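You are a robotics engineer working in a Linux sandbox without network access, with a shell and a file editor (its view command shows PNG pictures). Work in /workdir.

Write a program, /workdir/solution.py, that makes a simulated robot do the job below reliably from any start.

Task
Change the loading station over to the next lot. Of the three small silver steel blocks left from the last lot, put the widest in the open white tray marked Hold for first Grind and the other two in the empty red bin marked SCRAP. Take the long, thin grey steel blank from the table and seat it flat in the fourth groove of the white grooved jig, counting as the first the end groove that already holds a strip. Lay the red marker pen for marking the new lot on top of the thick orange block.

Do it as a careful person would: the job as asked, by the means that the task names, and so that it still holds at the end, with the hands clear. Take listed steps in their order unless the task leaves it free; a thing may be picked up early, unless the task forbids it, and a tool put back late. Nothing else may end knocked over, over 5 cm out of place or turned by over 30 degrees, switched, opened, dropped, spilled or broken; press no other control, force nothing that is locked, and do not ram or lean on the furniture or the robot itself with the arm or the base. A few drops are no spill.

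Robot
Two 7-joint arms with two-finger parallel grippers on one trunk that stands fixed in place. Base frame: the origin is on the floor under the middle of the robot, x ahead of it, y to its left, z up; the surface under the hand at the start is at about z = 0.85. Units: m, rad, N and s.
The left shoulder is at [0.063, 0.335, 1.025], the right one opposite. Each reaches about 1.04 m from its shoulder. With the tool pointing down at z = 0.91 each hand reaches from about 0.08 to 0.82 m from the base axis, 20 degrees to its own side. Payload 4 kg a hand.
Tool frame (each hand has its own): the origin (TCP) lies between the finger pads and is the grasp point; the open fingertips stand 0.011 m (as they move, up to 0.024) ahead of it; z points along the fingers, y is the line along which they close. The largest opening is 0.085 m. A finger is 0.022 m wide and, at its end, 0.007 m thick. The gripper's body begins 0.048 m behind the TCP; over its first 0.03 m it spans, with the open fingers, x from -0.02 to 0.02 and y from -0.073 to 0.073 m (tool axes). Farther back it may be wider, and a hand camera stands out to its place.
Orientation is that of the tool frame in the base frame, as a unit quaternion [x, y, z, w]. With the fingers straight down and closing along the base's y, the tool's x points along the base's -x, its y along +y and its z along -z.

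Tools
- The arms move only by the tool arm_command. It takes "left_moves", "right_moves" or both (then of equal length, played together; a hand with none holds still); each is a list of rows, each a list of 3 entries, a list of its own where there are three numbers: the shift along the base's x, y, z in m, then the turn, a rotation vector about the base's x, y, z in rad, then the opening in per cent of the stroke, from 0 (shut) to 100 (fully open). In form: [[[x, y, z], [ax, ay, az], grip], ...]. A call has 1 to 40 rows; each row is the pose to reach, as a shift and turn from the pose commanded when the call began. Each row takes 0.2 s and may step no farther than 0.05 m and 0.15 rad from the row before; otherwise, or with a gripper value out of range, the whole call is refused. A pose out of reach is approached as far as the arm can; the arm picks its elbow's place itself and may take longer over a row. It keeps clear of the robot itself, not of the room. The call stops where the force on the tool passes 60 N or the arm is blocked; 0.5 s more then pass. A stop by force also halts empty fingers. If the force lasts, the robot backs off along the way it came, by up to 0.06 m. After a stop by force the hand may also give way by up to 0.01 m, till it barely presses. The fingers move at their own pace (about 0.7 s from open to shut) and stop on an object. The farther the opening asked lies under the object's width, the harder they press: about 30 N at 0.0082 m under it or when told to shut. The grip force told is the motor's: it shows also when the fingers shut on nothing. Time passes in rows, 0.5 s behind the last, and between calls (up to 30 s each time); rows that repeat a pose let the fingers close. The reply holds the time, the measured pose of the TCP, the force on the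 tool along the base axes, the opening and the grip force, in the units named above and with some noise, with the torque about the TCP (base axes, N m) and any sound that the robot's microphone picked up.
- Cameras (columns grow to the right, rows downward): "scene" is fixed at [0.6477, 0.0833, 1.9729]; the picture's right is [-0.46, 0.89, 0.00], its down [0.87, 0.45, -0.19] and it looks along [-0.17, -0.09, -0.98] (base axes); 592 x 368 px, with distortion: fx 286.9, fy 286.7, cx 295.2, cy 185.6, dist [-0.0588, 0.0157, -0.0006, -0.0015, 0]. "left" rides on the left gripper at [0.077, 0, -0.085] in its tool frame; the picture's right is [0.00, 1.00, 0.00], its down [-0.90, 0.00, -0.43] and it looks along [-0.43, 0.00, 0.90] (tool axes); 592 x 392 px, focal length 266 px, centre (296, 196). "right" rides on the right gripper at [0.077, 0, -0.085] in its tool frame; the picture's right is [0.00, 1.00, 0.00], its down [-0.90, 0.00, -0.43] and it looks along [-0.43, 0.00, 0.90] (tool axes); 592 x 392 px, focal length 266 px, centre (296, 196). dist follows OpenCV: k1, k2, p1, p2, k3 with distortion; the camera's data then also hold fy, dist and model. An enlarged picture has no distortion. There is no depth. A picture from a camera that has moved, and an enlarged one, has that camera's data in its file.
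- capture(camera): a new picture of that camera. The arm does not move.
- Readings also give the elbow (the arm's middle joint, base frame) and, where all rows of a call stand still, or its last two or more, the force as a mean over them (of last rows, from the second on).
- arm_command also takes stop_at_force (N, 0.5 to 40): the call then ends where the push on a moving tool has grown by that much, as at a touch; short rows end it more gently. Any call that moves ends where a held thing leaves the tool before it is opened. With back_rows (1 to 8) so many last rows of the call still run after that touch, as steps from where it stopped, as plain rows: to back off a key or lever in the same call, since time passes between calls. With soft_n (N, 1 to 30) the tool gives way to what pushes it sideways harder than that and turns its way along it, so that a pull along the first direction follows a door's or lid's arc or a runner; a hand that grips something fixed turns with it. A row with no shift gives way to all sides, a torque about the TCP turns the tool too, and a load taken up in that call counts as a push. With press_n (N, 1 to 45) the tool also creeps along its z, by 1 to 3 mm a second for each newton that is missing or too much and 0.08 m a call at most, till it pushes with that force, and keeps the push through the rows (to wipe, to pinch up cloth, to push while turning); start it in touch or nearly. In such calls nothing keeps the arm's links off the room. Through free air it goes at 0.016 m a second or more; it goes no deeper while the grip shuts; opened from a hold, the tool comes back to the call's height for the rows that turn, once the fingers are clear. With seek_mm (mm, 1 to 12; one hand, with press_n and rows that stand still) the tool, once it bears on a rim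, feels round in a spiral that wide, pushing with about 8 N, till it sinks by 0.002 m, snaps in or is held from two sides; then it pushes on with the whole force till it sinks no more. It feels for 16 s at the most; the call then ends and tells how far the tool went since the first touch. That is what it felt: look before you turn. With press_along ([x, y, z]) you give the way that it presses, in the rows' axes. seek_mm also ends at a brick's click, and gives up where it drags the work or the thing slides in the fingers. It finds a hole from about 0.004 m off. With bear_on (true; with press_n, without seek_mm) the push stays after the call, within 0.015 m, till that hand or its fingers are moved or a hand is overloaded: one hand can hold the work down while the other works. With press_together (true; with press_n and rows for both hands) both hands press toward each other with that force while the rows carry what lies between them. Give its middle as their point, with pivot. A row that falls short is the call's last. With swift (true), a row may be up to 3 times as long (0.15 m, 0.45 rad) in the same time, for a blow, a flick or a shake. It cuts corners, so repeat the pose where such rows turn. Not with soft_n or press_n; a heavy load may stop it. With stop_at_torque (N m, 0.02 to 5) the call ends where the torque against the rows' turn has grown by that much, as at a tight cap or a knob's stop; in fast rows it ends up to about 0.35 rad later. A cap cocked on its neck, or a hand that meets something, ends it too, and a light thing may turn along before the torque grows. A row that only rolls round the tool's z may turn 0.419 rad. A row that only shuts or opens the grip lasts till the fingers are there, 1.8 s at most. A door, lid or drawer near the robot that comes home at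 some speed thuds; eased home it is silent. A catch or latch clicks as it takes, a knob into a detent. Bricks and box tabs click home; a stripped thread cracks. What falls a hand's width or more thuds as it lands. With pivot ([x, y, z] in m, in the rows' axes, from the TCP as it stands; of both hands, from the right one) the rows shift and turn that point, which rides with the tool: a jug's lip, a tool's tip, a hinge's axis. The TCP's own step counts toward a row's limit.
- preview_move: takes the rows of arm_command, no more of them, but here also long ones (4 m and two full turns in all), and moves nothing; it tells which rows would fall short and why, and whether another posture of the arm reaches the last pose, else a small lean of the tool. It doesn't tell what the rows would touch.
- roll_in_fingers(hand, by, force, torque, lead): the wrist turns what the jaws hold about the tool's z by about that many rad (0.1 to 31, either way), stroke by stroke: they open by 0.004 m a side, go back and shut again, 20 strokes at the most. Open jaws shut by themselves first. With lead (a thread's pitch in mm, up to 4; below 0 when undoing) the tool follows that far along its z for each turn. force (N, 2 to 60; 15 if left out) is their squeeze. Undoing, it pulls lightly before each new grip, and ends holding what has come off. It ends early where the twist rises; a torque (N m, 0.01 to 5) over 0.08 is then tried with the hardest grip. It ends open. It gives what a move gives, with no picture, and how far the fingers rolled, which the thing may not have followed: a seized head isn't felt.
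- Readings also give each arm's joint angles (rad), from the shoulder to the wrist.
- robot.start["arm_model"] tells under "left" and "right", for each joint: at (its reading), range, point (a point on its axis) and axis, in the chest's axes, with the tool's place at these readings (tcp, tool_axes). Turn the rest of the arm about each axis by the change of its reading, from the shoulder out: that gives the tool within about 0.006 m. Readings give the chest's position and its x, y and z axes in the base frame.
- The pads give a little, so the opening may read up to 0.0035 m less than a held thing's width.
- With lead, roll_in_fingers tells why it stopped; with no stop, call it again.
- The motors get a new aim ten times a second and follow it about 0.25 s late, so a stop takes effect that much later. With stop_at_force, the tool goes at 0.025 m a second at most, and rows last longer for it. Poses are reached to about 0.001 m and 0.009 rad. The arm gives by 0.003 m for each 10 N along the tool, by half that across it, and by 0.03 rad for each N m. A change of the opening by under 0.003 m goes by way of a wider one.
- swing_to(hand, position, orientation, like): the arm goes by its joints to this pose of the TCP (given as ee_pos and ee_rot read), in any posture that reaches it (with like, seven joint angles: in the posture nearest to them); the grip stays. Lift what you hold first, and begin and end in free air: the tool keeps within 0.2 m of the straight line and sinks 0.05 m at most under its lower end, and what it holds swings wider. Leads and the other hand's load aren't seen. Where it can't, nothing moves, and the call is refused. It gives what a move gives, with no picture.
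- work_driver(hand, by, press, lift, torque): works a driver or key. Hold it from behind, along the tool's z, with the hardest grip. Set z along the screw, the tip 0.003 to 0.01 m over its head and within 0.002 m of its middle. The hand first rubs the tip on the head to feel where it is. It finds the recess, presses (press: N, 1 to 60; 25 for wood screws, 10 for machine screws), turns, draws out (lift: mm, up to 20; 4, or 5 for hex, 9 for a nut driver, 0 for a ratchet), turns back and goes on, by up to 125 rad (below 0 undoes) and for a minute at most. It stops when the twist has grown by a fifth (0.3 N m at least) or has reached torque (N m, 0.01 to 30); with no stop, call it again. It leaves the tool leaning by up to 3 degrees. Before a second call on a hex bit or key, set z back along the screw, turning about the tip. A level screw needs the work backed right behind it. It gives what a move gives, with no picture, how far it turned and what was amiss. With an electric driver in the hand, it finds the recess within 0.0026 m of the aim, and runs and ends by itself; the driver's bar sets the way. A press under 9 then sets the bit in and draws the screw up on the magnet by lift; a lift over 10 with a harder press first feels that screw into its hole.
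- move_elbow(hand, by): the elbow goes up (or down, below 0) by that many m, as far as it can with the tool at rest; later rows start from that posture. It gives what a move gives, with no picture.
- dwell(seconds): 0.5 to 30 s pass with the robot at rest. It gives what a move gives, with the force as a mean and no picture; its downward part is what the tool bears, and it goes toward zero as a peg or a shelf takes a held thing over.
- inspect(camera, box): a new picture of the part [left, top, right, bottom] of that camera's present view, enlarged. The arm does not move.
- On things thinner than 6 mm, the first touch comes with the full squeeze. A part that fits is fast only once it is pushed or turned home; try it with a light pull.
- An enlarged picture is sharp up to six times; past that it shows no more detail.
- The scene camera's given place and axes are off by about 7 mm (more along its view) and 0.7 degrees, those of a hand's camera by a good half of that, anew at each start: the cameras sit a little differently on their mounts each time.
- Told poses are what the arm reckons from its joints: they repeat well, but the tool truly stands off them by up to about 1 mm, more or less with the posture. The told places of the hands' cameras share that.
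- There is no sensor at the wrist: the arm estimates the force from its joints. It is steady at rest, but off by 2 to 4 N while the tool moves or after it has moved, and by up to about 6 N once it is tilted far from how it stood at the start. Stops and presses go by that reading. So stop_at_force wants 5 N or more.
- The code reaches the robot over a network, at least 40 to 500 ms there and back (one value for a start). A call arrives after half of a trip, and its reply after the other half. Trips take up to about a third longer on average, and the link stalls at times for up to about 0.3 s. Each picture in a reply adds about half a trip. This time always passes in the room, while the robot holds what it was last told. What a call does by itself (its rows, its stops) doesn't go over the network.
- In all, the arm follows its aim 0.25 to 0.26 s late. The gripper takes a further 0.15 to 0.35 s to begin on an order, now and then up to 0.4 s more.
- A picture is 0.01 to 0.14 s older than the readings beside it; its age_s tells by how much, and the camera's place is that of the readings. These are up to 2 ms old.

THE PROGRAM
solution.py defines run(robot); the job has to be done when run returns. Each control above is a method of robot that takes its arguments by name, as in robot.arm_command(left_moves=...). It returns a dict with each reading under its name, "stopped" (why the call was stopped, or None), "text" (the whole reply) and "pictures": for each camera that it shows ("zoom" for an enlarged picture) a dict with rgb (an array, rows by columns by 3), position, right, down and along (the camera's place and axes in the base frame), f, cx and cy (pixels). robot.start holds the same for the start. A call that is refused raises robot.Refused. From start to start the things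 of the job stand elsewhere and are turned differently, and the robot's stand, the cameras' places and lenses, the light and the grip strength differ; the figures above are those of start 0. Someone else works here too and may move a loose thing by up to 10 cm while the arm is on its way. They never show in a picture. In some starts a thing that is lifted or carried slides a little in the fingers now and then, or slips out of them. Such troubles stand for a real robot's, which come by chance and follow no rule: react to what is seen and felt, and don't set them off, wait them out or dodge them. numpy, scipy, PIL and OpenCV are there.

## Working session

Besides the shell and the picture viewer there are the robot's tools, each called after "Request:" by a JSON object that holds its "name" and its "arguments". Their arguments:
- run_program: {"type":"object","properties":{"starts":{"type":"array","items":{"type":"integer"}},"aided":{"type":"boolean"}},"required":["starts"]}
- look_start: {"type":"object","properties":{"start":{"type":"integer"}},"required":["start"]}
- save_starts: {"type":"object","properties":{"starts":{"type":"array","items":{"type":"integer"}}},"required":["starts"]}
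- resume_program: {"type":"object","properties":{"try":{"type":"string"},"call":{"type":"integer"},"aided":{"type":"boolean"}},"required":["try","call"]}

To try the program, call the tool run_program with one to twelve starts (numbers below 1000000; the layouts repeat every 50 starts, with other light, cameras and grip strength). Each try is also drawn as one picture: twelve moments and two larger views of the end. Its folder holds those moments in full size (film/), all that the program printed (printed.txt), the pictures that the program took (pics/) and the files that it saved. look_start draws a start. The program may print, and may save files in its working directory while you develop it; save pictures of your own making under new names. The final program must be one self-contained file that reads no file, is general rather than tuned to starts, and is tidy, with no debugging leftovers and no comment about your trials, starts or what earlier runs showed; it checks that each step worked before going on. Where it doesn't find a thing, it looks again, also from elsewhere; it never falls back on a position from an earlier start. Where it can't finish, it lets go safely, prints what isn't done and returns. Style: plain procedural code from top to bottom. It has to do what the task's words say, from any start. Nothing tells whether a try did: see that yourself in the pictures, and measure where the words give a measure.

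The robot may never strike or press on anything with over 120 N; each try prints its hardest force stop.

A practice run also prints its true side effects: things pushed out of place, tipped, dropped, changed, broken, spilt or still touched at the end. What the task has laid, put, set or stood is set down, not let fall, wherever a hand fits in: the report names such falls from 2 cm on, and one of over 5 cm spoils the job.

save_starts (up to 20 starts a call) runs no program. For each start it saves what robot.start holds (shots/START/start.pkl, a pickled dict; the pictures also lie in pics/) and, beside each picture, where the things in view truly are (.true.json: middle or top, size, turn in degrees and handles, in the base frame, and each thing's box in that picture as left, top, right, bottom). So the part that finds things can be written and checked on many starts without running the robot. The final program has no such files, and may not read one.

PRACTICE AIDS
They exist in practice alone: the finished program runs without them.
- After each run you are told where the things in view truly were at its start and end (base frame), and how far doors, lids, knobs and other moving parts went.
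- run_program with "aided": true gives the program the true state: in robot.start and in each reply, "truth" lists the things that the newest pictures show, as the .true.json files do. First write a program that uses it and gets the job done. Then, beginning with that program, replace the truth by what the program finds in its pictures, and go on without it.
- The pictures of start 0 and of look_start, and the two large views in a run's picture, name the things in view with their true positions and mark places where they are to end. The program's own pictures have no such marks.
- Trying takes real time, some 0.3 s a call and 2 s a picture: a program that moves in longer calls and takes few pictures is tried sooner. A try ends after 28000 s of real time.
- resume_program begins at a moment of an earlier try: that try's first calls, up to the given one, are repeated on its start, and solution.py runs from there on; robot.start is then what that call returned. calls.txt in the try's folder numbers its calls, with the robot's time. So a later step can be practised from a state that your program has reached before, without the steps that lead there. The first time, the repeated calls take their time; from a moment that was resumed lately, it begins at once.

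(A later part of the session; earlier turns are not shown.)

```bash
cd /workdir; cat p_job.py
```

```text
# ---------------------------------------------------------------- picking up and setting down
# A load's pose is that of the thing in the level frame of the stance that holds it.

CORNER = 0.011          # half the width of a fingertip
PINCH_LEAN = -0.3       # flat fingertips ride over a thin strip; their corners hold it


def ahead_of(stance, x, y=0.0, z=0.0):
    return stance + np.r_[place([0, 0, stance[3]], [x, y, z]), 0, 0, 0]


def plan_grasp(cell, hand, name, pose, surface):
    """A stance from which the fingers can close on the thing, their opening, and how it will then lie in them."""
    (length, width, _), base, spot = SHAPES[name]["size"], SURFACES[surface], pose
    ways = [(0, length, width, 0.016, 0.006), (0, length, width, 0.008, 0.002)]
    leans, shifts, rise, middle = (0, 0.2, -0.2), (0, 0.006, -0.006), 0.002, 0
    if name in BLOCKS:
        ways.insert(1, (np.pi / 2, width, length, 0.012, 0.003))
    elif name == "marker":
        shifts = (0, 0.015, -0.015, 0.03, -0.03)
    else:
        leans, shifts, rise, middle = (PINCH_LEAN,), (0, -0.02, 0.02, -0.04), 0, -0.003
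        x, y, turn = relative(cell["things"]["jig"], pose)
        if surface == "jig" and abs(turn) < 0.45 and abs(x) < (0.07 if abs(turn) < 0.15 else 0.02):
            # The jig's cross channel leaves room for the fingertips.
            y -= x * np.tan(turn)
            if abs(wrapped(y, 0, PITCH)) + length / 2 * abs(turn) < 0.004:
                base, y = GROOVE_FLOOR, y - wrapped(y, 0, PITCH)
            spot, shifts = place(cell["things"]["jig"], [0, y, 0]), (0,)
    below = [surface] if surface in ("jig", "orange block") else []
    for turn, extent, span, play, least in ways:
        options = [(ahead_of(np.r_[spot[:2], base, yaw, lean * heading(yaw)], middle + shift, 0,
                             rise + CORNER * abs(np.sin(lean))),
                    0.8 * abs(shift) + 0.04 * abs(lean) + 0.2 * (spot[:2] - pose[:2]) @ heading(yaw))
                   for yaw in pose[2] + turn + np.array([0, np.pi]) for shift in shifts for lean in leans]
        stance = best_stance(cell, hand, options, hand_points(span + play), least, [name, *below])
        if stance is not None:
            load = {"name": name, "span": span, "extent": extent, "hang": stance[2] - base,
                    "pose": np.r_[local(stance[[0, 1, 3]], pose)[0], 0, 0], "lean": stance[4:] @ heading(stance[3])}
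            return stance, span + play, load
    return None


def plan_lift(cell, hand, name, pose, surface):
    """The same for a leaning blank, which the fingers take between its lower end and its prop."""
    (length, width, _), slope = SHAPES[name]["size"], pose[3]
    foot = place(pose, [-length / 2, 0, SURFACES[surface]])
    options = [(ahead_of(np.r_[foot, pose[2], tilt * heading(pose[2])], along * np.cos(slope), 0,
                         max(along * np.sin(slope) - 0.008, 0.001 + CORNER * abs(np.sin(tilt)))) + [0, 0, 0, turn, 0, 0],
                0.04 * abs(tilt - slope / 2) - 0.2 * along)
               for along in (0.05, 0.035, 0.02) for turn in (0, np.pi) for tilt in (0, slope / 2, slope)]
    for play, least in ((0.02, 0.006), (0.01, 0.002)):
        stance = best_stance(cell, hand, options, hand_points(width + play), least)
        if stance is not None:
            uphill = np.sign(np.cos(stance[3] - pose[2]))
            lean = stance[4:] @ heading(stance[3]) - uphill * slope
            middle = uphill * (length / 2 - np.linalg.norm(stance[:3] - foot))
            return stance, width + play, {"name": name, "span": width, "extent": length, "lean": lean,
                                          "hang": CORNER * abs(np.sin(lean)), "pose": np.array([middle, 0, 0])}
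    return None


def marker_shift(view, pose, base):
    """How far along its axis the marker lies from the pose, going by its red cap; None if it is not there."""
    along = np.arange(-0.1, 0.1005, 0.001)
    warm = colour_along(view, "warm", place(pose, np.c_[along, 0 * along, 0 * along + base + 0.017]))
    fits = [(np.mean([warm[(along > shift + start) & (along < shift + end)].mean() * sign
                      for start, end, sign in ((0.025, 0.04, 1), (0.004, 0.017, -1), (-0.056, -0.04, -1))]), shift)
            for shift in np.arange(-0.03, 0.0305, 0.001)]
    best = max(fits)[0]
    return np.median([shift for fit, shift in fits if fit > best - 0.01]) if best > 0.2 else None


def slide_out(cell, hand):
    """Draws a load that reaches under the orange block out from under it."""
    stance, load = cell[hand]["stance"], cell[hand]["load"]
    slab = solids("orange block", cell["things"]["orange block"])
    if clearance([stance], load_points(load), slab)[0] < 0.002:
        options = [(ahead_of(stance, *distance * heading(angle), 0.002), distance)
                   for distance in np.arange(0.01, 0.1, 0.01) for angle in np.arange(8) * np.pi / 4]
        free = best_stance(cell, hand, options, hand_points(cell[hand]["gap"], load), 0.004)
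        if free is not None:
            move(cell, hand, free, step=0.005)


def plan_drag(cell, hand, name, pose, surface):
    """Two stances between which shut fingers draw a thing to where they can grasp it; None if there are none."""
    (length, width, height), points = SHAPES[name]["size"], hand_points(0)
    body = np.array([(x, y, 0) for x in np.linspace(-0.5, 0.5, 15) * length for y in (-width / 2, width / 2)])
    for distance in (0.025, 0.045, 0.07):
        for way in map(heading, pose[2] + np.arange(8) * np.pi / 4):
            goal, shift = pose + np.r_[distance * way, 0], np.r_[distance * way, 0, 0, 0, 0]
            lying = np.r_[pose[:2], SURFACES[surface] + height, pose[2], 0, 0]
            room = clearance(path_through([lying, lying + shift], 0.01), body, boxes(cell, [name]))
            if room.min() < 0 or room[-1] < 0.008 or not all(lies_within(cell, surface, p) for p in place(goal, body)):
                continue
            options = [(np.r_[lying[:3] + [0, 0, CORNER * tilt], yaw, tilt * way], 0.04 * tilt)
                       for yaw in pose[2] + np.arange(8) * np.pi / 4 for tilt in (0, 0.15, 0.3)]
            stance = best_stance(cell, hand, options, points, 0.002, [name])
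            if (stance is not None and best_stance(cell, hand, [(stance + shift, 0)], points, 0.002, [name]) is not None
                    and plan_grasp(cell, hand, name, goal, surface)):
                return stance, stance + shift
    return None


def first_plan(plan, cell, hands, *thing):
    """The first of the hands for which there is a plan, and that plan."""
    plans = ((hand, plan(cell, hand, *thing)) for hand in hands)
    return next((option for option in plans if option[1]), None)


def drag_clear(cell, hand, start, end):
    use(cell, hand)
    cell[hand]["opening"] = 0
    travel(cell, hand, at_height(start, start[2] + 0.028))
    set_fingers(cell, hand, 0)
    if lower(cell, hand, at_height(start, start[2] - 0.006), 0.002) and cell[hand]["stance"][2] < start[2] + 0.004:
        play(cell, hand, path_through([cell[hand]["stance"], at_height(end, cell[hand]["stance"][2])], 0.003), press_n=8)
    cell["last seen"] = cell[hand]["stance"][:2]
    move(cell, hand, ahead_of(cell[hand]["stance"], 0, 0, 0.025), step=0.008)


def take(cell, hands, name, pose, surface):
    """Picks the thing up, or else draws it away from what is in the fingers' way. Tells whether it is held."""
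    cell["things"] = {other: at for other, at in cell["things"].items()
                      if other in LARGE or other == name or not near_any(at, [pose], 0.012)}
    leaning = name == "leaning blank"
    grasp = first_plan(plan_lift if leaning else plan_grasp, cell, hands, name, pose, surface)
    if grasp:
        pick_up(cell, grasp[0], *grasp[1], pose, surface)
    else:
        drag = None if leaning else first_plan(plan_drag, cell, hands, name, pose, surface)
        if drag is None:
            raise RuntimeError("neither hand can get at it")
        drag_clear(cell, drag[0], *drag[1])
    return bool(grasp)


def pick_up(cell, hand, stance, opening, load, pose, surface):
    name = load["name"]
    use(cell, hand)
    cell[hand]["opening"] = opening
    travel(cell, hand, at_height(stance, stance[2] + 0.028))
    set_fingers(cell, hand, opening)
    thin = name == "blank"
    move(cell, hand, at_height(stance, stance[2] + 0.028))
    touched = lower(cell, hand, at_height(stance, stance[2] - 0.006 * thin), 0.002)
    if touched and cell[hand]["stance"][2] > stance[2] + (0.0015 if thin else 0.004):
        raise RuntimeError("a finger came down on something")
    if name == "marker":
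        shift = marker_shift(look(cell, hand), pose, SURFACES[surface])
        if shift is None or abs(shift) > 0.012:
            raise RuntimeError("it is not between the fingers")
    if thin:
        load["hang"] += min(cell[hand]["stance"][2] - stance[2], 0) * (surface == "jig")
        play(cell, hand, [at_height(stance, cell[hand]["stance"][2] - 0.0012)])
    if thin and surface == "jig":
        set_fingers(cell, hand, load["span"] + 0.001)
    set_fingers(cell, hand, load["span"] - 0.0055 if "blank" in name else 0)
    gap = cell[hand]["gap"]
    if not any(low < gap < high for low, high in SHAPES[name]["gaps"]):
        raise RuntimeError("the fingers did not close on it")
    cell[hand]["load"] = {**load, "least gap": gap - 0.003}
    cell["things"].pop(name, None)
    if surface == "table":
        slide_out(cell, hand)
    move(cell, hand, ahead_of(cell[hand]["stance"], 0, 0, 0.025), step=0.008)


def carrying_stance(load, pose, base):
    """The stance at which the load lies level at the pose."""
    yaw = pose[2] - load["pose"][2]
    return np.r_[place([*pose[:2], yaw], [*-load["pose"][:2], 0])[:2], base + load["hang"],
                 yaw, load["lean"] * heading(yaw)]


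def set_down(cell, hand, stance, clear, slack):
    """Lowers the load from the clear height till it rests, lets go and draws back."""
    move(cell, hand, at_height(stance, clear))
    touched = clear > stance[2] + 0.015 and lower(cell, hand, at_height(stance, stance[2] + 0.01), 0.005)
    touched = touched or lower(cell, hand, at_height(stance, stance[2] - 0.008), 0.0015)
    if not touched or cell[hand]["stance"][2] > stance[2] + slack:
        raise RuntimeError("it did not come to rest where it should")
    let_go(cell, hand)
    move(cell, hand, at_height(stance, stance[2] + 0.02), step=0.008)
    move(cell, hand, at_height(stance, max(clear, stance[2] + 0.04)))


def let_go(cell, hand):
    cell[hand]["load"], cell["last seen"] = None, cell[hand]["stance"][:2]
    set_fingers(cell, hand, cell[hand]["gap"] + 0.008)


def put_aside(cell, hand):
    """Lays the load on a free part of the table that both hands reach."""
    load = cell[hand]["load"]
    poses = [np.r_[place(cell["station"], [x, y, 0])[:2], cell["station"][2] + turn] for x in (-0.185, -0.155, -0.09)
             for y in np.arange(-0.1, 0.42, 0.03) for turn in (np.pi / 2, -np.pi / 2)]
    options = [(carrying_stance(load, pose, TABLE), 0.05 * abs(pose[1])) for pose in poses]
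    stance = best_stance(cell, hand, options, hand_points(0.05, load), 0.005)
    if stance is None:
        raise RuntimeError("there is no room on the table")
    travel(cell, hand, at_height(stance, stance[2] + 0.03))
    set_down(cell, hand, stance, stance[2] + 0.03, 0.015)
    cell["things"][load["name"].removeprefix("leaning ")] = np.r_[ahead_of(stance, load["pose"][0])[[0, 1, 3]]]


def bring(cell, hand, target, plan, beside=None):
    """Takes the load to just above the place that the plan chooses, and looks whether the target is still there.

    It looks from the given step beside the place, or else from where the target's near edge is in view.
    Gives the stance for setting down, and the view."""
    for again in (False, True):
        stance, load = plan(cell, hand, target), cell[hand]["load"]
        if stance is None:
            put_aside(cell, hand)
            raise RuntimeError("the hand cannot get at its place")
        above = at_height(stance, TABLE + SHAPES[target]["size"][2] + 0.03 + load["hang"])
        corners = np.vstack([box_corners(box) for box in solids(target, cell["things"][target])])
        x, y = beside or (np.clip(local(stance[[0, 1, 3]], corners)[:, 0].min() + 0.083, -0.06, 0.03), 0)
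        options = [(ahead_of(above, part * x, y), -0.02 * part) for part in (1, 0.5, 0)]
        lookout = best_stance(cell, hand, options, hand_points(cell[hand]["gap"], load), 0.01)
        travel(cell, hand, above if lookout is None else lookout)
        view = look(cell, hand)
        if again or still_there(cell, view, target):
            return np.r_[stance[:3], cell[hand]["stance"][3:]], view
        locate(cell, target, cell["things"][target])


# ---------------------------------------------------------------- the three kinds of place

def place_within(cell, hand, target):
    """A stance that sets the load on a free part of the floor of the bin or the tray."""
    load, pose = cell[hand]["load"], cell["things"][target]
    away, options = outward(hand, pose), []
    for x in np.arange(-0.06, 0.07, 0.02):
        for y in (0, -0.008, 0.008) if target == "bin" else (0, -0.02, 0.02, -0.04, 0.04):
            point = place(pose, [x, y, 0])[:2]
            if not near_any(point, cell["put"], 0.035):
                options += [(np.r_[point, SURFACES[target] + load["hang"], yaw, tilt * away],
                             0.02 * np.linalg.norm(tilt * away - load["lean"] * heading(yaw)) + 0.05 * np.hypot(x, y))
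                            for yaw in pose[2] + np.arange(4) * np.pi / 2 for tilt in (0, 0.12, -0.12, 0.24, 0.36)]
    return best_stance(cell, hand, options, hand_points(cell[hand]["gap"] + 0.008, {**load, "hang": 0}), 0.004)


def put_in(cell, hand, target):
    """Sets the load down on the floor of the bin or the tray. Tells whether it is there."""
    stance, _ = bring(cell, hand, target, place_within)
    set_down(cell, hand, stance, TABLE + SHAPES[target]["size"][2] + 0.025, 0.018)
    if not still_there(cell, look(cell, hand), target):
        locate(cell, target, cell["things"][target])
    return lies_within(cell, target, cell["last seen"], 0.015)


def place_in_groove(cell, hand, target):
    """A stance that sets the blank into the fourth groove; None unless it is held near its middle."""
    load = cell[hand]["load"]
    if abs(load["pose"][0]) > 0.028:
        return None
    options = [(carrying_stance(load, cell["things"][target] + [0, 0, turn], GROOVE_FLOOR), 0) for turn in (0, np.pi)]
    return best_stance(cell, hand, options, hand_points(0.02, load), 0, [target, "orange block"])


def refit_jig(cell, view):
    jig, share = fit(view, "jig", cell["things"]["jig"])
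    if share < 0.4:
        raise RuntimeError("the jig is not where it was")
    cell["things"]["jig"] = jig


def measure_blank(view, stance, load):
    """How the blank lies in the fingers, going by the half of it that the camera sees."""
    frame, (length, width, height) = stance[[0, 1, 3]], SHAPES["blank"]["size"]
    levels = [stance[2] - load["hang"] + height] * 2
    near_end = max(load["pose"][0] - length / 2, -0.1)
    (_, y, _, _), turn = max(((opposite_edges(view, frame + [0, 0, turn], levels, 0, (near_end + 0.008, -0.016),
                                              width, 0.002), turn) for turn in np.arange(-0.03, 0.031, 0.002)),
                             key=lambda option: option[0][0])
    step = np.linalg.norm(stance[:3] - view["position"]) / view["f"] / 4
    offsets = np.arange(-0.107, -0.025, step)
    ends = sharpness(view, np.r_[place(frame, [0, y, 0])[:2], frame[2] + turn], levels[0], 1, (-0.005, 0.005), offsets)
    ends *= np.exp(-((offsets - near_end) / 0.02) ** 2)
    x = offsets[ends.argmax()] + length / 2 if ends.max() > 0.01 else load["pose"][0]
    return np.array([x, y + x * turn, turn])


def blank_is_seated(cell, hand):
    """Looks whether the blank lies along the fourth groove and covers no part of its rim."""
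    jig = cell["things"]["jig"]
    hand = go_over(cell, [hand, *SIDE], np.r_[jig[:2], GROOVE_FLOOR], 0.1, [jig[2], jig[2] + np.pi]) or hand
    view = look(cell, hand, WIDE)
    refit_jig(cell, view)
    jig = cell["things"]["jig"]
    pose = across_channel(view, jig)
    if pose is None or abs(local(jig, pose)[1]) > 0.002:
        return False
    edges = trace(view, "jig", jig, TABLE, 0.002)
    shown, whole = edges["points"][abs(misfit(view, jig, edges) - 0.0002) < 0.00075], outline(view, "jig", jig, TABLE)[0]
    return (abs(whole[:, 1]) < 0.008).sum() - (abs(shown[:, 1]) < 0.008).sum() < 3


def seat_blank(cell, hand, target):
    """Sets the blank into the fourth groove. Tells whether it lies in it."""
    # Over the plain ridge beside the groove, one picture shows both the jig and how the blank lies in the fingers.
    stance, view = bring(cell, hand, target, place_in_groove, (0.03, PITCH / 2))
    load = cell[hand]["load"]
    load["pose"] = measure_blank(view, cell[hand]["stance"], load)
    for rise in (0.02, 0.015):
        refit_jig(cell, view)
        jig = cell["things"]["jig"]
        stance = carrying_stance(load, np.r_[jig[:2], wrapped(jig[2], stance[3], np.pi)], GROOVE_FLOOR)
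        move(cell, hand, at_height(stance, stance[2] + rise), step=0.01)
        view = look(cell, hand) if rise > 0.018 else None
    set_down(cell, hand, stance, stance[2] + 0.015, 0.013)
    return blank_is_seated(cell, hand)


def place_on_top(cell, hand, target):
    """A stance that lays the marker along the top of the orange block, beside its screws."""
    load, pose = cell[hand]["load"], cell["things"][target]
    options = [(carrying_stance(load, np.r_[place(pose, [0, 0.009, 0])[:2], pose[2] + turn], SURFACES[target]), 0)
               for turn in (0, np.pi)]
    return best_stance(cell, hand, options, hand_points(0.028, load), 0.002, [target])


def lay_on(cell, hand, target):
    """Lays the marker on the orange block. Tells whether it stays well within its top."""
    stance, _ = bring(cell, hand, target, place_on_top)
    set_down(cell, hand, stance, stance[2] + 0.025, 0.012)
    cell["robot"].dwell(seconds=2)
    match = confirm(cell, [hand, *SIDE], ["marker"], (0, "marker", cell["things"][target]), target)
    return match is not None and lies_within(cell, target, match[2], 0.01)


# ---------------------------------------------------------------- the job

# What is moved, where the search for it begins (from the jig), where it goes and how it is put there.
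STEPS = [("put the widest block in the tray", ["block 20"], (0.06, 0.36), "tray", put_in),
         ("put the second block in the bin", ["block 10", "block 5"], (-0.16, -0.04), "bin", put_in),
         ("put the third block in the bin", ["block 10", "block 5"], (-0.16, -0.04), "bin", put_in),
         ("seat the blank in the fourth groove", ["blank", "leaning blank"], (-0.14, 0.28), "jig", seat_blank),
         ("lay the marker on the orange block", ["marker"], (-0.1, 0.33), "orange block", lay_on)]


def back_off(cell):
    """After a mishap, frees empty fingers, raises a hand that is low and straightens a twisted arm."""
    for hand in SIDE:
        try:
            if not cell[hand]["load"] and cell[hand]["opening"] < cell[hand]["gap"] - 0.002:
                set_fingers(cell, hand, cell[hand]["gap"] + 0.008)
            stance = cell[hand]["stance"]
            if stance[2] < TABLE + 0.13:
                move(cell, hand, at_height(stance, stance[2] + 0.02), step=0.01)
            straighten(cell, hand, 0.9)
        except (RuntimeError, cell["robot"].Refused):
            continue


def do_step(cell, names, start, target, put):
    """Moves one thing to its place, trying again after a mishap. Gives what went wrong last, or None."""
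    cell["last seen"] = place(cell["station"], [*start, 0])[:2]
    surfaces, missed, trouble = ["table"], [], None
    for _ in range(10):
        try:
            if trouble:
                locate(cell, target, cell["things"][target])
            if not holder(cell):
                not_at = cell["put"] + [pose for pose in missed if near_any(pose, missed, 0.01) > 2]
                goal = cell["things"][target]
                name, pose, surface = find(cell, names, cell["last seen"], surfaces, not_at, [goal])
                cell["last seen"] = pose[:2]
                missed.append(pose)
                if not take(cell, hands_for(pose, goal), name, pose, surface):
                    continue
            surfaces, missed = SURFACES, []
            if put(cell, holder(cell), target):
                cell["put"].append(cell["last seen"])
                return None
            trouble = "it is not in its place"
        except (RuntimeError, cell["robot"].Refused) as error:
            trouble = str(error)
            back_off(cell)
        except LookupError as error:
            return str(error)
    return trouble


def free_hand(cell, hand):
    """Gets rid of what the hand still holds: on a free part of the table, or else on what lies below it."""
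    try:
        put_aside(cell, hand)
    except (RuntimeError, cell["robot"].Refused):
        if cell[hand]["load"]:
            lower(cell, hand, at_height(cell[hand]["stance"], TABLE - 0.005), 0.004)
            let_go(cell, hand)
        back_off(cell)


def run(robot):
    cell = {"robot": robot, "things": {}, "put": [], "view yaw": 0.0}
    for hand in SIDE:
        cell[hand] = {"opening": STROKE, "load": None, "mount": np.zeros(6), "short of": []}
    note_reply(cell, robot.start)
    steps_left = list(STEPS)
    try:
        survey(cell)
        while steps_left:
            words, *step = steps_left[0]
            trouble = do_step(cell, *step)
            if trouble:
                print(f"Not done: {words} ({trouble}).")
            steps_left.pop(0)
            if holder(cell):
                free_hand(cell, holder(cell))
        for hand in SIDE:
            park(cell, hand)
    except (LookupError, RuntimeError, robot.Refused) as error:
        back_off(cell)
        for words, *_ in steps_left:
            print(f"Not done: {words} ({error}).")
```

```bash
cd /workdir; cat p_shapes.py p_vision.py
```

```text
"""Changes the loading station over to the next lot. Units: m, rad, N."""
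import cv2
import numpy as np
from scipy.ndimage import gaussian_filter1d, maximum_filter1d
from scipy.optimize import least_squares
from scipy.spatial.transform import Rotation

TABLE = 0.85
GROOVE_FLOOR = TABLE + 0.051
PITCH = 0.0355          # from groove to groove
MOUNT_ERROR = np.array([0.003, 0.003, 0.006, 0.005, 0.005, 0.005])


# ---------------------------------------------------------------- what the things look like
# Each thing has its own frame: x along it, z up from what it stands on. The jig's frame lies in
# the middle of the fourth groove from the closed end of the cross channel, with y toward that end.
# A leaning blank is known by its lower end; its frame is the one it would have if it lay flat.

def mirrored(layer, x, y, length, breadth):
    """A part of a shape together with its mirror images."""
    return [(layer, a, b, length, breadth) for a in {x, -x} for b in {y, -y}]


def loop(length, width, z, corner=0.001):
    """The four edges of a level rectangle, anticlockwise, without its corners."""
    x, y = length / 2, width / 2
    return [((-x + corner, -y, z), (x - corner, -y, z)), ((x, -y + corner, z), (x, y - corner, z)),
            ((x - corner, y, z), (-x + corner, y, z)), ((-x, y - corner, z), (-x, -y + corner, z))]


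def steel_bar(length, width, height, step, least, zoom, gaps):
    return {"size": (length, width, height), "cell": 0.001, "step": step, "period": 180, "apart": 0.012,
            "parts": mirrored("side", length / 4, width / 2, length / 2 - 0.004, 0)
            + mirrored("end", length / 2, 0, 0, width - 0.003)
            + mirrored("no side", length / 2 + 0.011, width / 2, 0.004, 0)
            + mirrored("calm", 0, width / 2 + 0.009, length, 0.004)
            + mirrored("plain", length / 4, 0, length / 2, width - 0.003),
            "level": height, "least": least, "sure": 0.48, "gaps": gaps,
            "view turn": 0, "view height": 0.1, "zoom": zoom}


def groove_edges():
    """The upper edges of the jig's grooves and cross channel, with the brighter top on their left."""
    edges = []
    for y in PITCH * np.arange(-4, 4):
        for near, far in ((0.016, 0.085), (-0.085, -0.016)):
            edges += [((far, y - 0.0075), (near, y - 0.0075)), ((near, y + 0.0075), (far, y + 0.0075))]
        edges += [((0.0888, y + 0.005), (0.0888, y - 0.005)), ((-0.0888, y - 0.005), (-0.0888, y + 0.005))]
        if -4.5 * PITCH < y - PITCH < 0.5 * PITCH:
            edges += [((0.0115, y - 0.011), (0.0115, y - 0.025)), ((-0.0115, y - 0.025), (-0.0115, y - 0.011))]
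    return [((*a, 0.056), (*b, 0.056)) for a, b in edges]


NARROW, WIDE = [148, 76, 444, 272], [92, 10, 500, 280]
SHAPES = {
    "block 20": steel_bar(0.035, 0.020, 0.009, 6, 0.28, NARROW, [(0.018, 0.0215), (0.033, 0.0365), (0.0078, 0.0095)]),
    "block 10": steel_bar(0.035, 0.010, 0.009, 6, 0.28, NARROW, [(0.0035, 0.011), (0.033, 0.0365)]),
    "block 5": steel_bar(0.035, 0.005, 0.009, 6, 0.28, NARROW, [(0.0035, 0.011), (0.033, 0.0365)]),
    "blank": steel_bar(0.172, 0.012, 0.002, 1.5, 0.36, WIDE, [(0.0117, 0.0135)]),
    "leaning blank": {
        **steel_bar(0.172, 0.012, 0.002, 3, 0.36, WIDE, [(0.008, 0.0135)]), "period": 360, "apart": 0.04,
        "parts": [("side", x, y, 0.022, 0) for x in (-0.073, -0.049) for y in (-0.006, 0.006)]
        + [("no side", -0.097, y, 0.004, 0) for y in (-0.006, 0.006)]
        + [("end", -0.086, 0, 0, 0.009), ("plain", -0.061, 0, 0.05, 0.009)]},
    "marker": {
        "size": (0.135, 0.018, 0.018), "level": 0.009, "cell": 0.002, "step": 3, "period": 360, "apart": 0.03,
        "parts": [("red", 0.034, 0, 0.016, 0.008), ("red", 0.055, 0, 0.016, 0.008),
                  ("warm", -0.064, 0, 0.004, 0.008), ("plain", -0.048, 0, 0.02, 0.008),
                  ("plain", 0.004, 0, 0.02, 0.008), ("end", 0.0675, 0, 0, 0.008),
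                  ("side", 0.045, 0.009, 0.036, 0), ("side", 0.045, -0.009, 0.036, 0)],
        "edges": loop(0.135, 0.018, 0.009, 0.004), "reach": (0.005, 0.003, 0.002),
        "least": 0.55, "sure": 0.68, "gaps": [(0.014, 0.024)], "view turn": 0, "view height": 0.1, "zoom": WIDE},
    "orange block": {
        "size": (0.198, 0.079, 0.05), "level": 0.05, "cell": 0.003, "step": 3, "period": 180, "apart": 0.05,
        "parts": mirrored("orange", 0.05, 0.02, 0.09, 0.034)
        + mirrored("side", 0.05, 0.0395, 0.09, 0) + mirrored("end", 0.099, 0, 0, 0.07),
        "corners": [(x, y, z) for x in (-0.099, 0.099) for y in (-0.0395, 0.0395) for z in (0, 0.05)],
        "above": 0, "layer": "warm", "sign": 1, "reach": (0.02, 0.008, 0.003),
        "least": 0.5, "sure": 0.6, "view turn": np.pi / 2, "view height": 0.11, "zoom": None},
    "bin": {
        "size": (0.302, 0.102, 0.115), "level": 0.115, "cell": 0.004, "step": 4, "period": 360, "apart": 0.05,
        "parts": [("red", x, y, 0.075, 0.04) for x in (-0.06, 0.02, 0.105) for y in (-0.025, 0.025)]
        + [("side", x, y, 0.11, 0) for x in (-0.035, 0.085) for y in (-0.05, 0.05)],
        "corners": [(x, y, z) for y in (-0.051, 0.051)
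                    for x, z in ((0.151, 0), (0.151, 0.115), (-0.098, 0.115), (-0.151, 0.062), (-0.13, 0))],
        "above": 0.05, "layer": "red", "sign": 1, "reach": (0.04, 0.025, 0.01, 0.004),
        "least": 0.5, "sure": 0.6, "view turn": np.pi / 2, "view height": 0.06, "zoom": None},
    "tray": {
        "size": (0.26, 0.174, 0.052), "level": 0.052, "cell": 0.0025, "step": 2, "period": 180, "apart": 0.05,
        "parts": mirrored("side rim", 0.06, 0.0848, 0.11, 0) + mirrored("end rim", 0.1275, 0.04, 0, 0.07)
        + mirrored("plain", 0.06, 0, 0.11, 0.15) + [("calm", 0, 0, 0.16, 0.08)],
        "edges": loop(0.26, 0.174, 0.052, 0.012) + [(b, a) for a, b in loop(0.251, 0.165, 0.052, 0.008)],
        "sign": 1, "reach": (0.006, 0.003, 0.002),
        "least": 0.55, "sure": 0.68, "view turn": np.pi / 2, "view height": 0.11, "zoom": None},
    "jig": {
        "size": (0.198, 0.345, 0.056), "level": 0.056, "cell": 0.0025, "step": 2, "period": 360, "apart": 0.02,
        "parts": [("warm", 0, y, 0.016, 0.01) for y in (-0.155, -0.145, -0.1, -0.05, 0.034, 0.042, 0.05)]
        + [("plain", 0, y, 0.016, 0.005) for y in (0.072, 0.079, 0.086)] + mirrored("plain", 0.06, 0, 0.05, 0.24)
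        + mirrored("plain", 0.024, 0.04, 0.006, 0.08) + [("plain", x, -0.12, 0.006, 0.06) for x in (-0.024, 0.024)],
        "edges": groove_edges(), "sign": 1, "reach": (0.006, 0.003, 0.0015, 0.001),
        "least": 0.6, "sure": 0.75, "view turn": 0, "view height": 0.11, "zoom": None},
}
BLOCKS = ("block 20", "block 10", "block 5")
STEEL = BLOCKS + ("blank", "leaning blank")
LARGE = ("jig", "orange block", "bin", "tray")


# ---------------------------------------------------------------- pictures

def unit(vectors):
    return vectors / np.linalg.norm(vectors, axis=-1, keepdims=True)


def wrapped(angle, near, period=2 * np.pi):
    return near + (angle - near + period / 2) % period - period / 2


def place(pose, points):
    """Points of a thing's own frame in the base frame; pose is (x, y, yaw)."""
    c, s = np.cos(pose[2]), np.sin(pose[2])
    return np.asarray(points, float) @ [[c, s, 0], [-s, c, 0], [0, 0, 1]] + [pose[0], pose[1], 0]


def local(pose, points):
    """Where points of the base frame lie in a thing's own frame (x and y)."""
    c, s = np.cos(pose[2]), np.sin(pose[2])
    return (np.asarray(points, float)[..., :2] - pose[:2]) @ [[c, -s], [s, c]]


def relative(frame, pose):
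    """A pose in a thing's own frame, with its ends not told apart."""
    return np.r_[local(frame, pose), wrapped(pose[2] - frame[2], 0, np.pi)]


def alike(pose, other, distance, turn):
    difference = relative(pose, other)
    return np.linalg.norm(difference[:2]) < distance and abs(difference[2]) < turn


def mounted(view, mount):
    """The view with its told place corrected by a shift and a turn in the camera's axes."""
    position, axes = view["told"]
    return {**view, "position": position + axes @ mount[:3],
            "axes": axes @ Rotation.from_rotvec(mount[3:]).as_matrix()}


def make_view(picture, mount):
    axes = np.column_stack([picture["right"], picture["down"], picture["along"]])
    rgb = picture["rgb"].astype(np.float32)
    return mounted({"rgb": cv2.GaussianBlur(rgb, (0, 0), 0.8), "free": np.ones(rgb.shape[:2], np.uint8),
                    "grey": np.log(rgb @ np.float32([0.2, 0.5, 0.3]) + 20),
                    "told": (np.array(picture["position"]), Rotation.from_matrix(axes).as_matrix()),
                    "f": picture["f"], "centre": np.array([picture["cx"], picture["cy"]])}, mount)


def project(view, points):
    rays = (np.asarray(points, float) - view["position"]) @ view["axes"]
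    return view["centre"] + view["f"] * rays[..., :2] / np.maximum(rays[..., 2:], 1e-3)


def masked(view, bodies):
    """The view without what these bodies, given by their corners, cover."""
    free = view["free"].copy()
    for corners in bodies:
        cv2.fillConvexPoly(free, cv2.convexHull(np.int32(project(view, corners).clip(-2e4, 2e4))), 0)
    return {**view, "free": free}


def sample(image, pixels):
    flat = (pixels - 0.5).astype(np.float32).reshape(len(pixels), -1, 2)
    values = cv2.remap(image, flat, None, cv2.INTER_LINEAR, borderMode=cv2.BORDER_REPLICATE)
    return values.reshape(pixels.shape[:-1] + image.shape[2:])


def in_view(view, pixels, border):
    inside = (pixels > border).all(-1) & (pixels < np.array(view["free"].shape[::-1]) - border).all(-1)
    return inside & (sample(view["free"], pixels) > 0).reshape(inside.shape)


def difference(view, pose, earlier, earlier_pose, z):
    """The view, less the brightness that an earlier one showed on the same points of a thing's top."""
    pixels = np.dstack(np.indices(view["free"].shape)[::-1]) + 0.5
    rays = np.insert((pixels - view["centre"]) / view["f"], 2, 1, axis=2) @ view["axes"].T
    points = view["position"] + rays * (z - view["position"][2]) / np.minimum(rays[..., 2:], -0.01)
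    pixels = project(earlier, place(earlier_pose, np.insert(local(pose, points), 2, z, axis=2)))
    before = sample(earlier["grey"], pixels)
    change = view["grey"] - before - np.median(view["grey"] - before)
    slack = 0.02 + 0.3 * cv2.morphologyEx(before, cv2.MORPH_GRADIENT, np.ones((3, 3)))
    return {**view, "grey": change - np.clip(change, -slack, slack), "free": view["free"] & in_view(earlier, pixels, 1)}


def ramp(values, low, high):
    return np.clip((values - low) / (high - low), 0, 1)


def colours(rgb):
    """How well each pixel fits the colours that the things are told apart by."""
    r, g, b = np.moveaxis(rgb, -1, 0)
    top = np.maximum(np.maximum(r, g), b) + 5
    saturation = 1 - (np.minimum(np.minimum(r, g), b) + 5) / top
    redness, yellowness = (r - g) / top, (g - b) / top
    return {"plain": ramp(saturation, 0.36, 0.24) * ramp(top, 45, 80),
            "warm": ramp(redness, 0.2, 0.35),
            "red": ramp(redness, 0.35, 0.5) * ramp(yellowness, 0.085, 0.045),
            "orange": ramp(redness, 0.3, 0.45) * ramp(yellowness, 0.03, 0.07) * ramp(top, 110, 150)}


def colour_along(view, layer, points):
    return colours(sample(view["rgb"], project(view, points)))[layer]


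def search(view, shapes, centre, half, base=TABLE, count=8):
    """Matches shapes of one kind to the picture, seen from above, where they stand at the base height.

    A shape's parts are rectangles, each of which should show an edge or a colour.
    Gives the best separate matches round the centre as (score, name, pose)."""
    kind, half = SHAPES[shapes[0]], np.asarray(half)
    cell, margin = kind["cell"], max(kind["size"]) / 2 + 0.02
    corner = np.asarray(centre[:2]) - half - margin
    xs, ys = (corner[i] + np.arange(0, 2 * (half[i] + margin), cell / 2) for i in (0, 1))
    pixels = project(view, np.stack(np.broadcast_arrays(xs[None], ys[:, None], base + kind["level"]), -1))
    seen = in_view(view, pixels, 1)
    if seen.sum() * cell ** 2 / 4 < kind["size"][0] * kind["size"][1] / 2:
        return []
    left, top, width, height = cv2.boundingRect(seen.astype(np.uint8))
    crop = np.s_[top:top + height // 2 * 2, left:left + width // 2 * 2]
    corner = np.array([xs[left], ys[top]]) + cell / 4
    size = np.array([width // 2, height // 2])
    rgb, grey, seen = (cv2.resize(image, size, interpolation=cv2.INTER_AREA) for image in (
        sample(view["rgb"], pixels[crop]), sample(view["grey"], pixels[crop]), np.float32(seen[crop])))
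    sharp = cv2.GaussianBlur(grey, (0, 0), 0.6) - cv2.GaussianBlur(grey, (0, 0), 2.5)
    slope = np.hypot(*np.gradient(sharp))
    noise = 0.004 + 0.8 * np.quantile(slope[seen > 0.9], 0.35)
    maps = {**colours(rgb), "calm": 1 / (1 + (cv2.blur(slope, (3, 3)) / (2.5 * noise)) ** 2)}
    needed = {part[0] for name in shapes for part in SHAPES[name]["parts"]}
    hidden = np.float32(0 if shapes[0] in STEEL else 0.3)
    maps = {name: maps[name] * seen + max(hidden, 0.4 if name == "calm" else 0.15) * (1 - seen)
            for name in needed & set(maps)}

    found = []
    for yaw in np.radians(np.arange(0, kind["period"], kind["step"])):
        turn = np.array([[np.cos(yaw), -np.sin(yaw)], [np.sin(yaw), np.cos(yaw)]])
        extent = np.int32(abs(turn.T) @ size)
        warp = np.c_[turn, size / 2 - turn @ extent / 2]
        turned = {name: cv2.warpAffine(image, warp, extent, flags=cv2.INTER_LINEAR | cv2.WARP_INVERSE_MAP)
                  for name, image in {**maps, "sharp": sharp, "seen": seen}.items()}
        shown = turned["seen"] > 0.9
        for name, dx, dy, run, across in (("side", 0, 1, (9, 1), (3, 1)), ("end", 1, 0, (1, 5), (1, 3))):
            if name in needed:
                edge = cv2.blur(cv2.Sobel(turned["sharp"], -1, dx, dy, ksize=1, scale=0.5), run) ** 2
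                askew = cv2.blur(cv2.Sobel(turned["sharp"], -1, dy, dx, ksize=1, scale=0.5) ** 2, run)
                edge /= cv2.dilate(edge, np.ones(across), iterations=3) + askew + (2 * noise) ** 2
                turned[name] = np.where(shown, cv2.dilate(edge, np.ones(across)), hidden)
                turned["no " + name] = 1 - turned[name]
            if name + " rim" in needed:
                ridge = -cv2.blur(cv2.Sobel(turned["sharp"], -1, 2 * dx, 2 * dy, ksize=1), run)
                ridge = cv2.dilate(np.maximum(ridge, 0), np.ones(across))
                turned[name + " rim"] = np.where(shown, ridge / (ridge + 2 * noise), hidden)
        pad = int(margin / cell) + 2
        logs = {}
        for name in shapes:
            total = np.zeros(extent[::-1], np.float32)
            for layer, u, v, length, breadth in SHAPES[name]["parts"]:
                window = (int(length / cell / 2) * 2 + 1, int(breadth / cell / 2) * 2 + 1)
                if (layer, window) not in logs:
                    mean = np.pad(cv2.blur(turned[layer], window), pad)
                    logs[layer, window] = np.log(np.maximum(mean, 0) + 0.03)
                column, row = pad + round(u / cell), pad + round(v / cell)
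                total += logs[layer, window][row:row + extent[1], column:column + extent[0]]
            total /= len(SHAPES[name]["parts"])
            rows, columns = np.nonzero((total == cv2.dilate(total, np.ones((9, 9)))) & (total > np.log(max(0.3, hidden + 0.06))))
            for row, column in zip(rows, columns):
                at = corner + cell * (warp @ [column, row, 1])
                if (abs(at - centre[:2]) <= half).all():
                    found.append((float(np.exp(total[row, column])), name, np.r_[at, yaw]))
    return best_apart(found, kind["apart"], count)


def best_apart(matches, apart, count):
    kept = []
    for match in sorted(matches, key=lambda match: -match[0]):
        if all(np.linalg.norm(match[2][:2] - other[2][:2]) > apart for other in kept):
            kept.append(match)
        if len(kept) == count:
            break
    return kept
```

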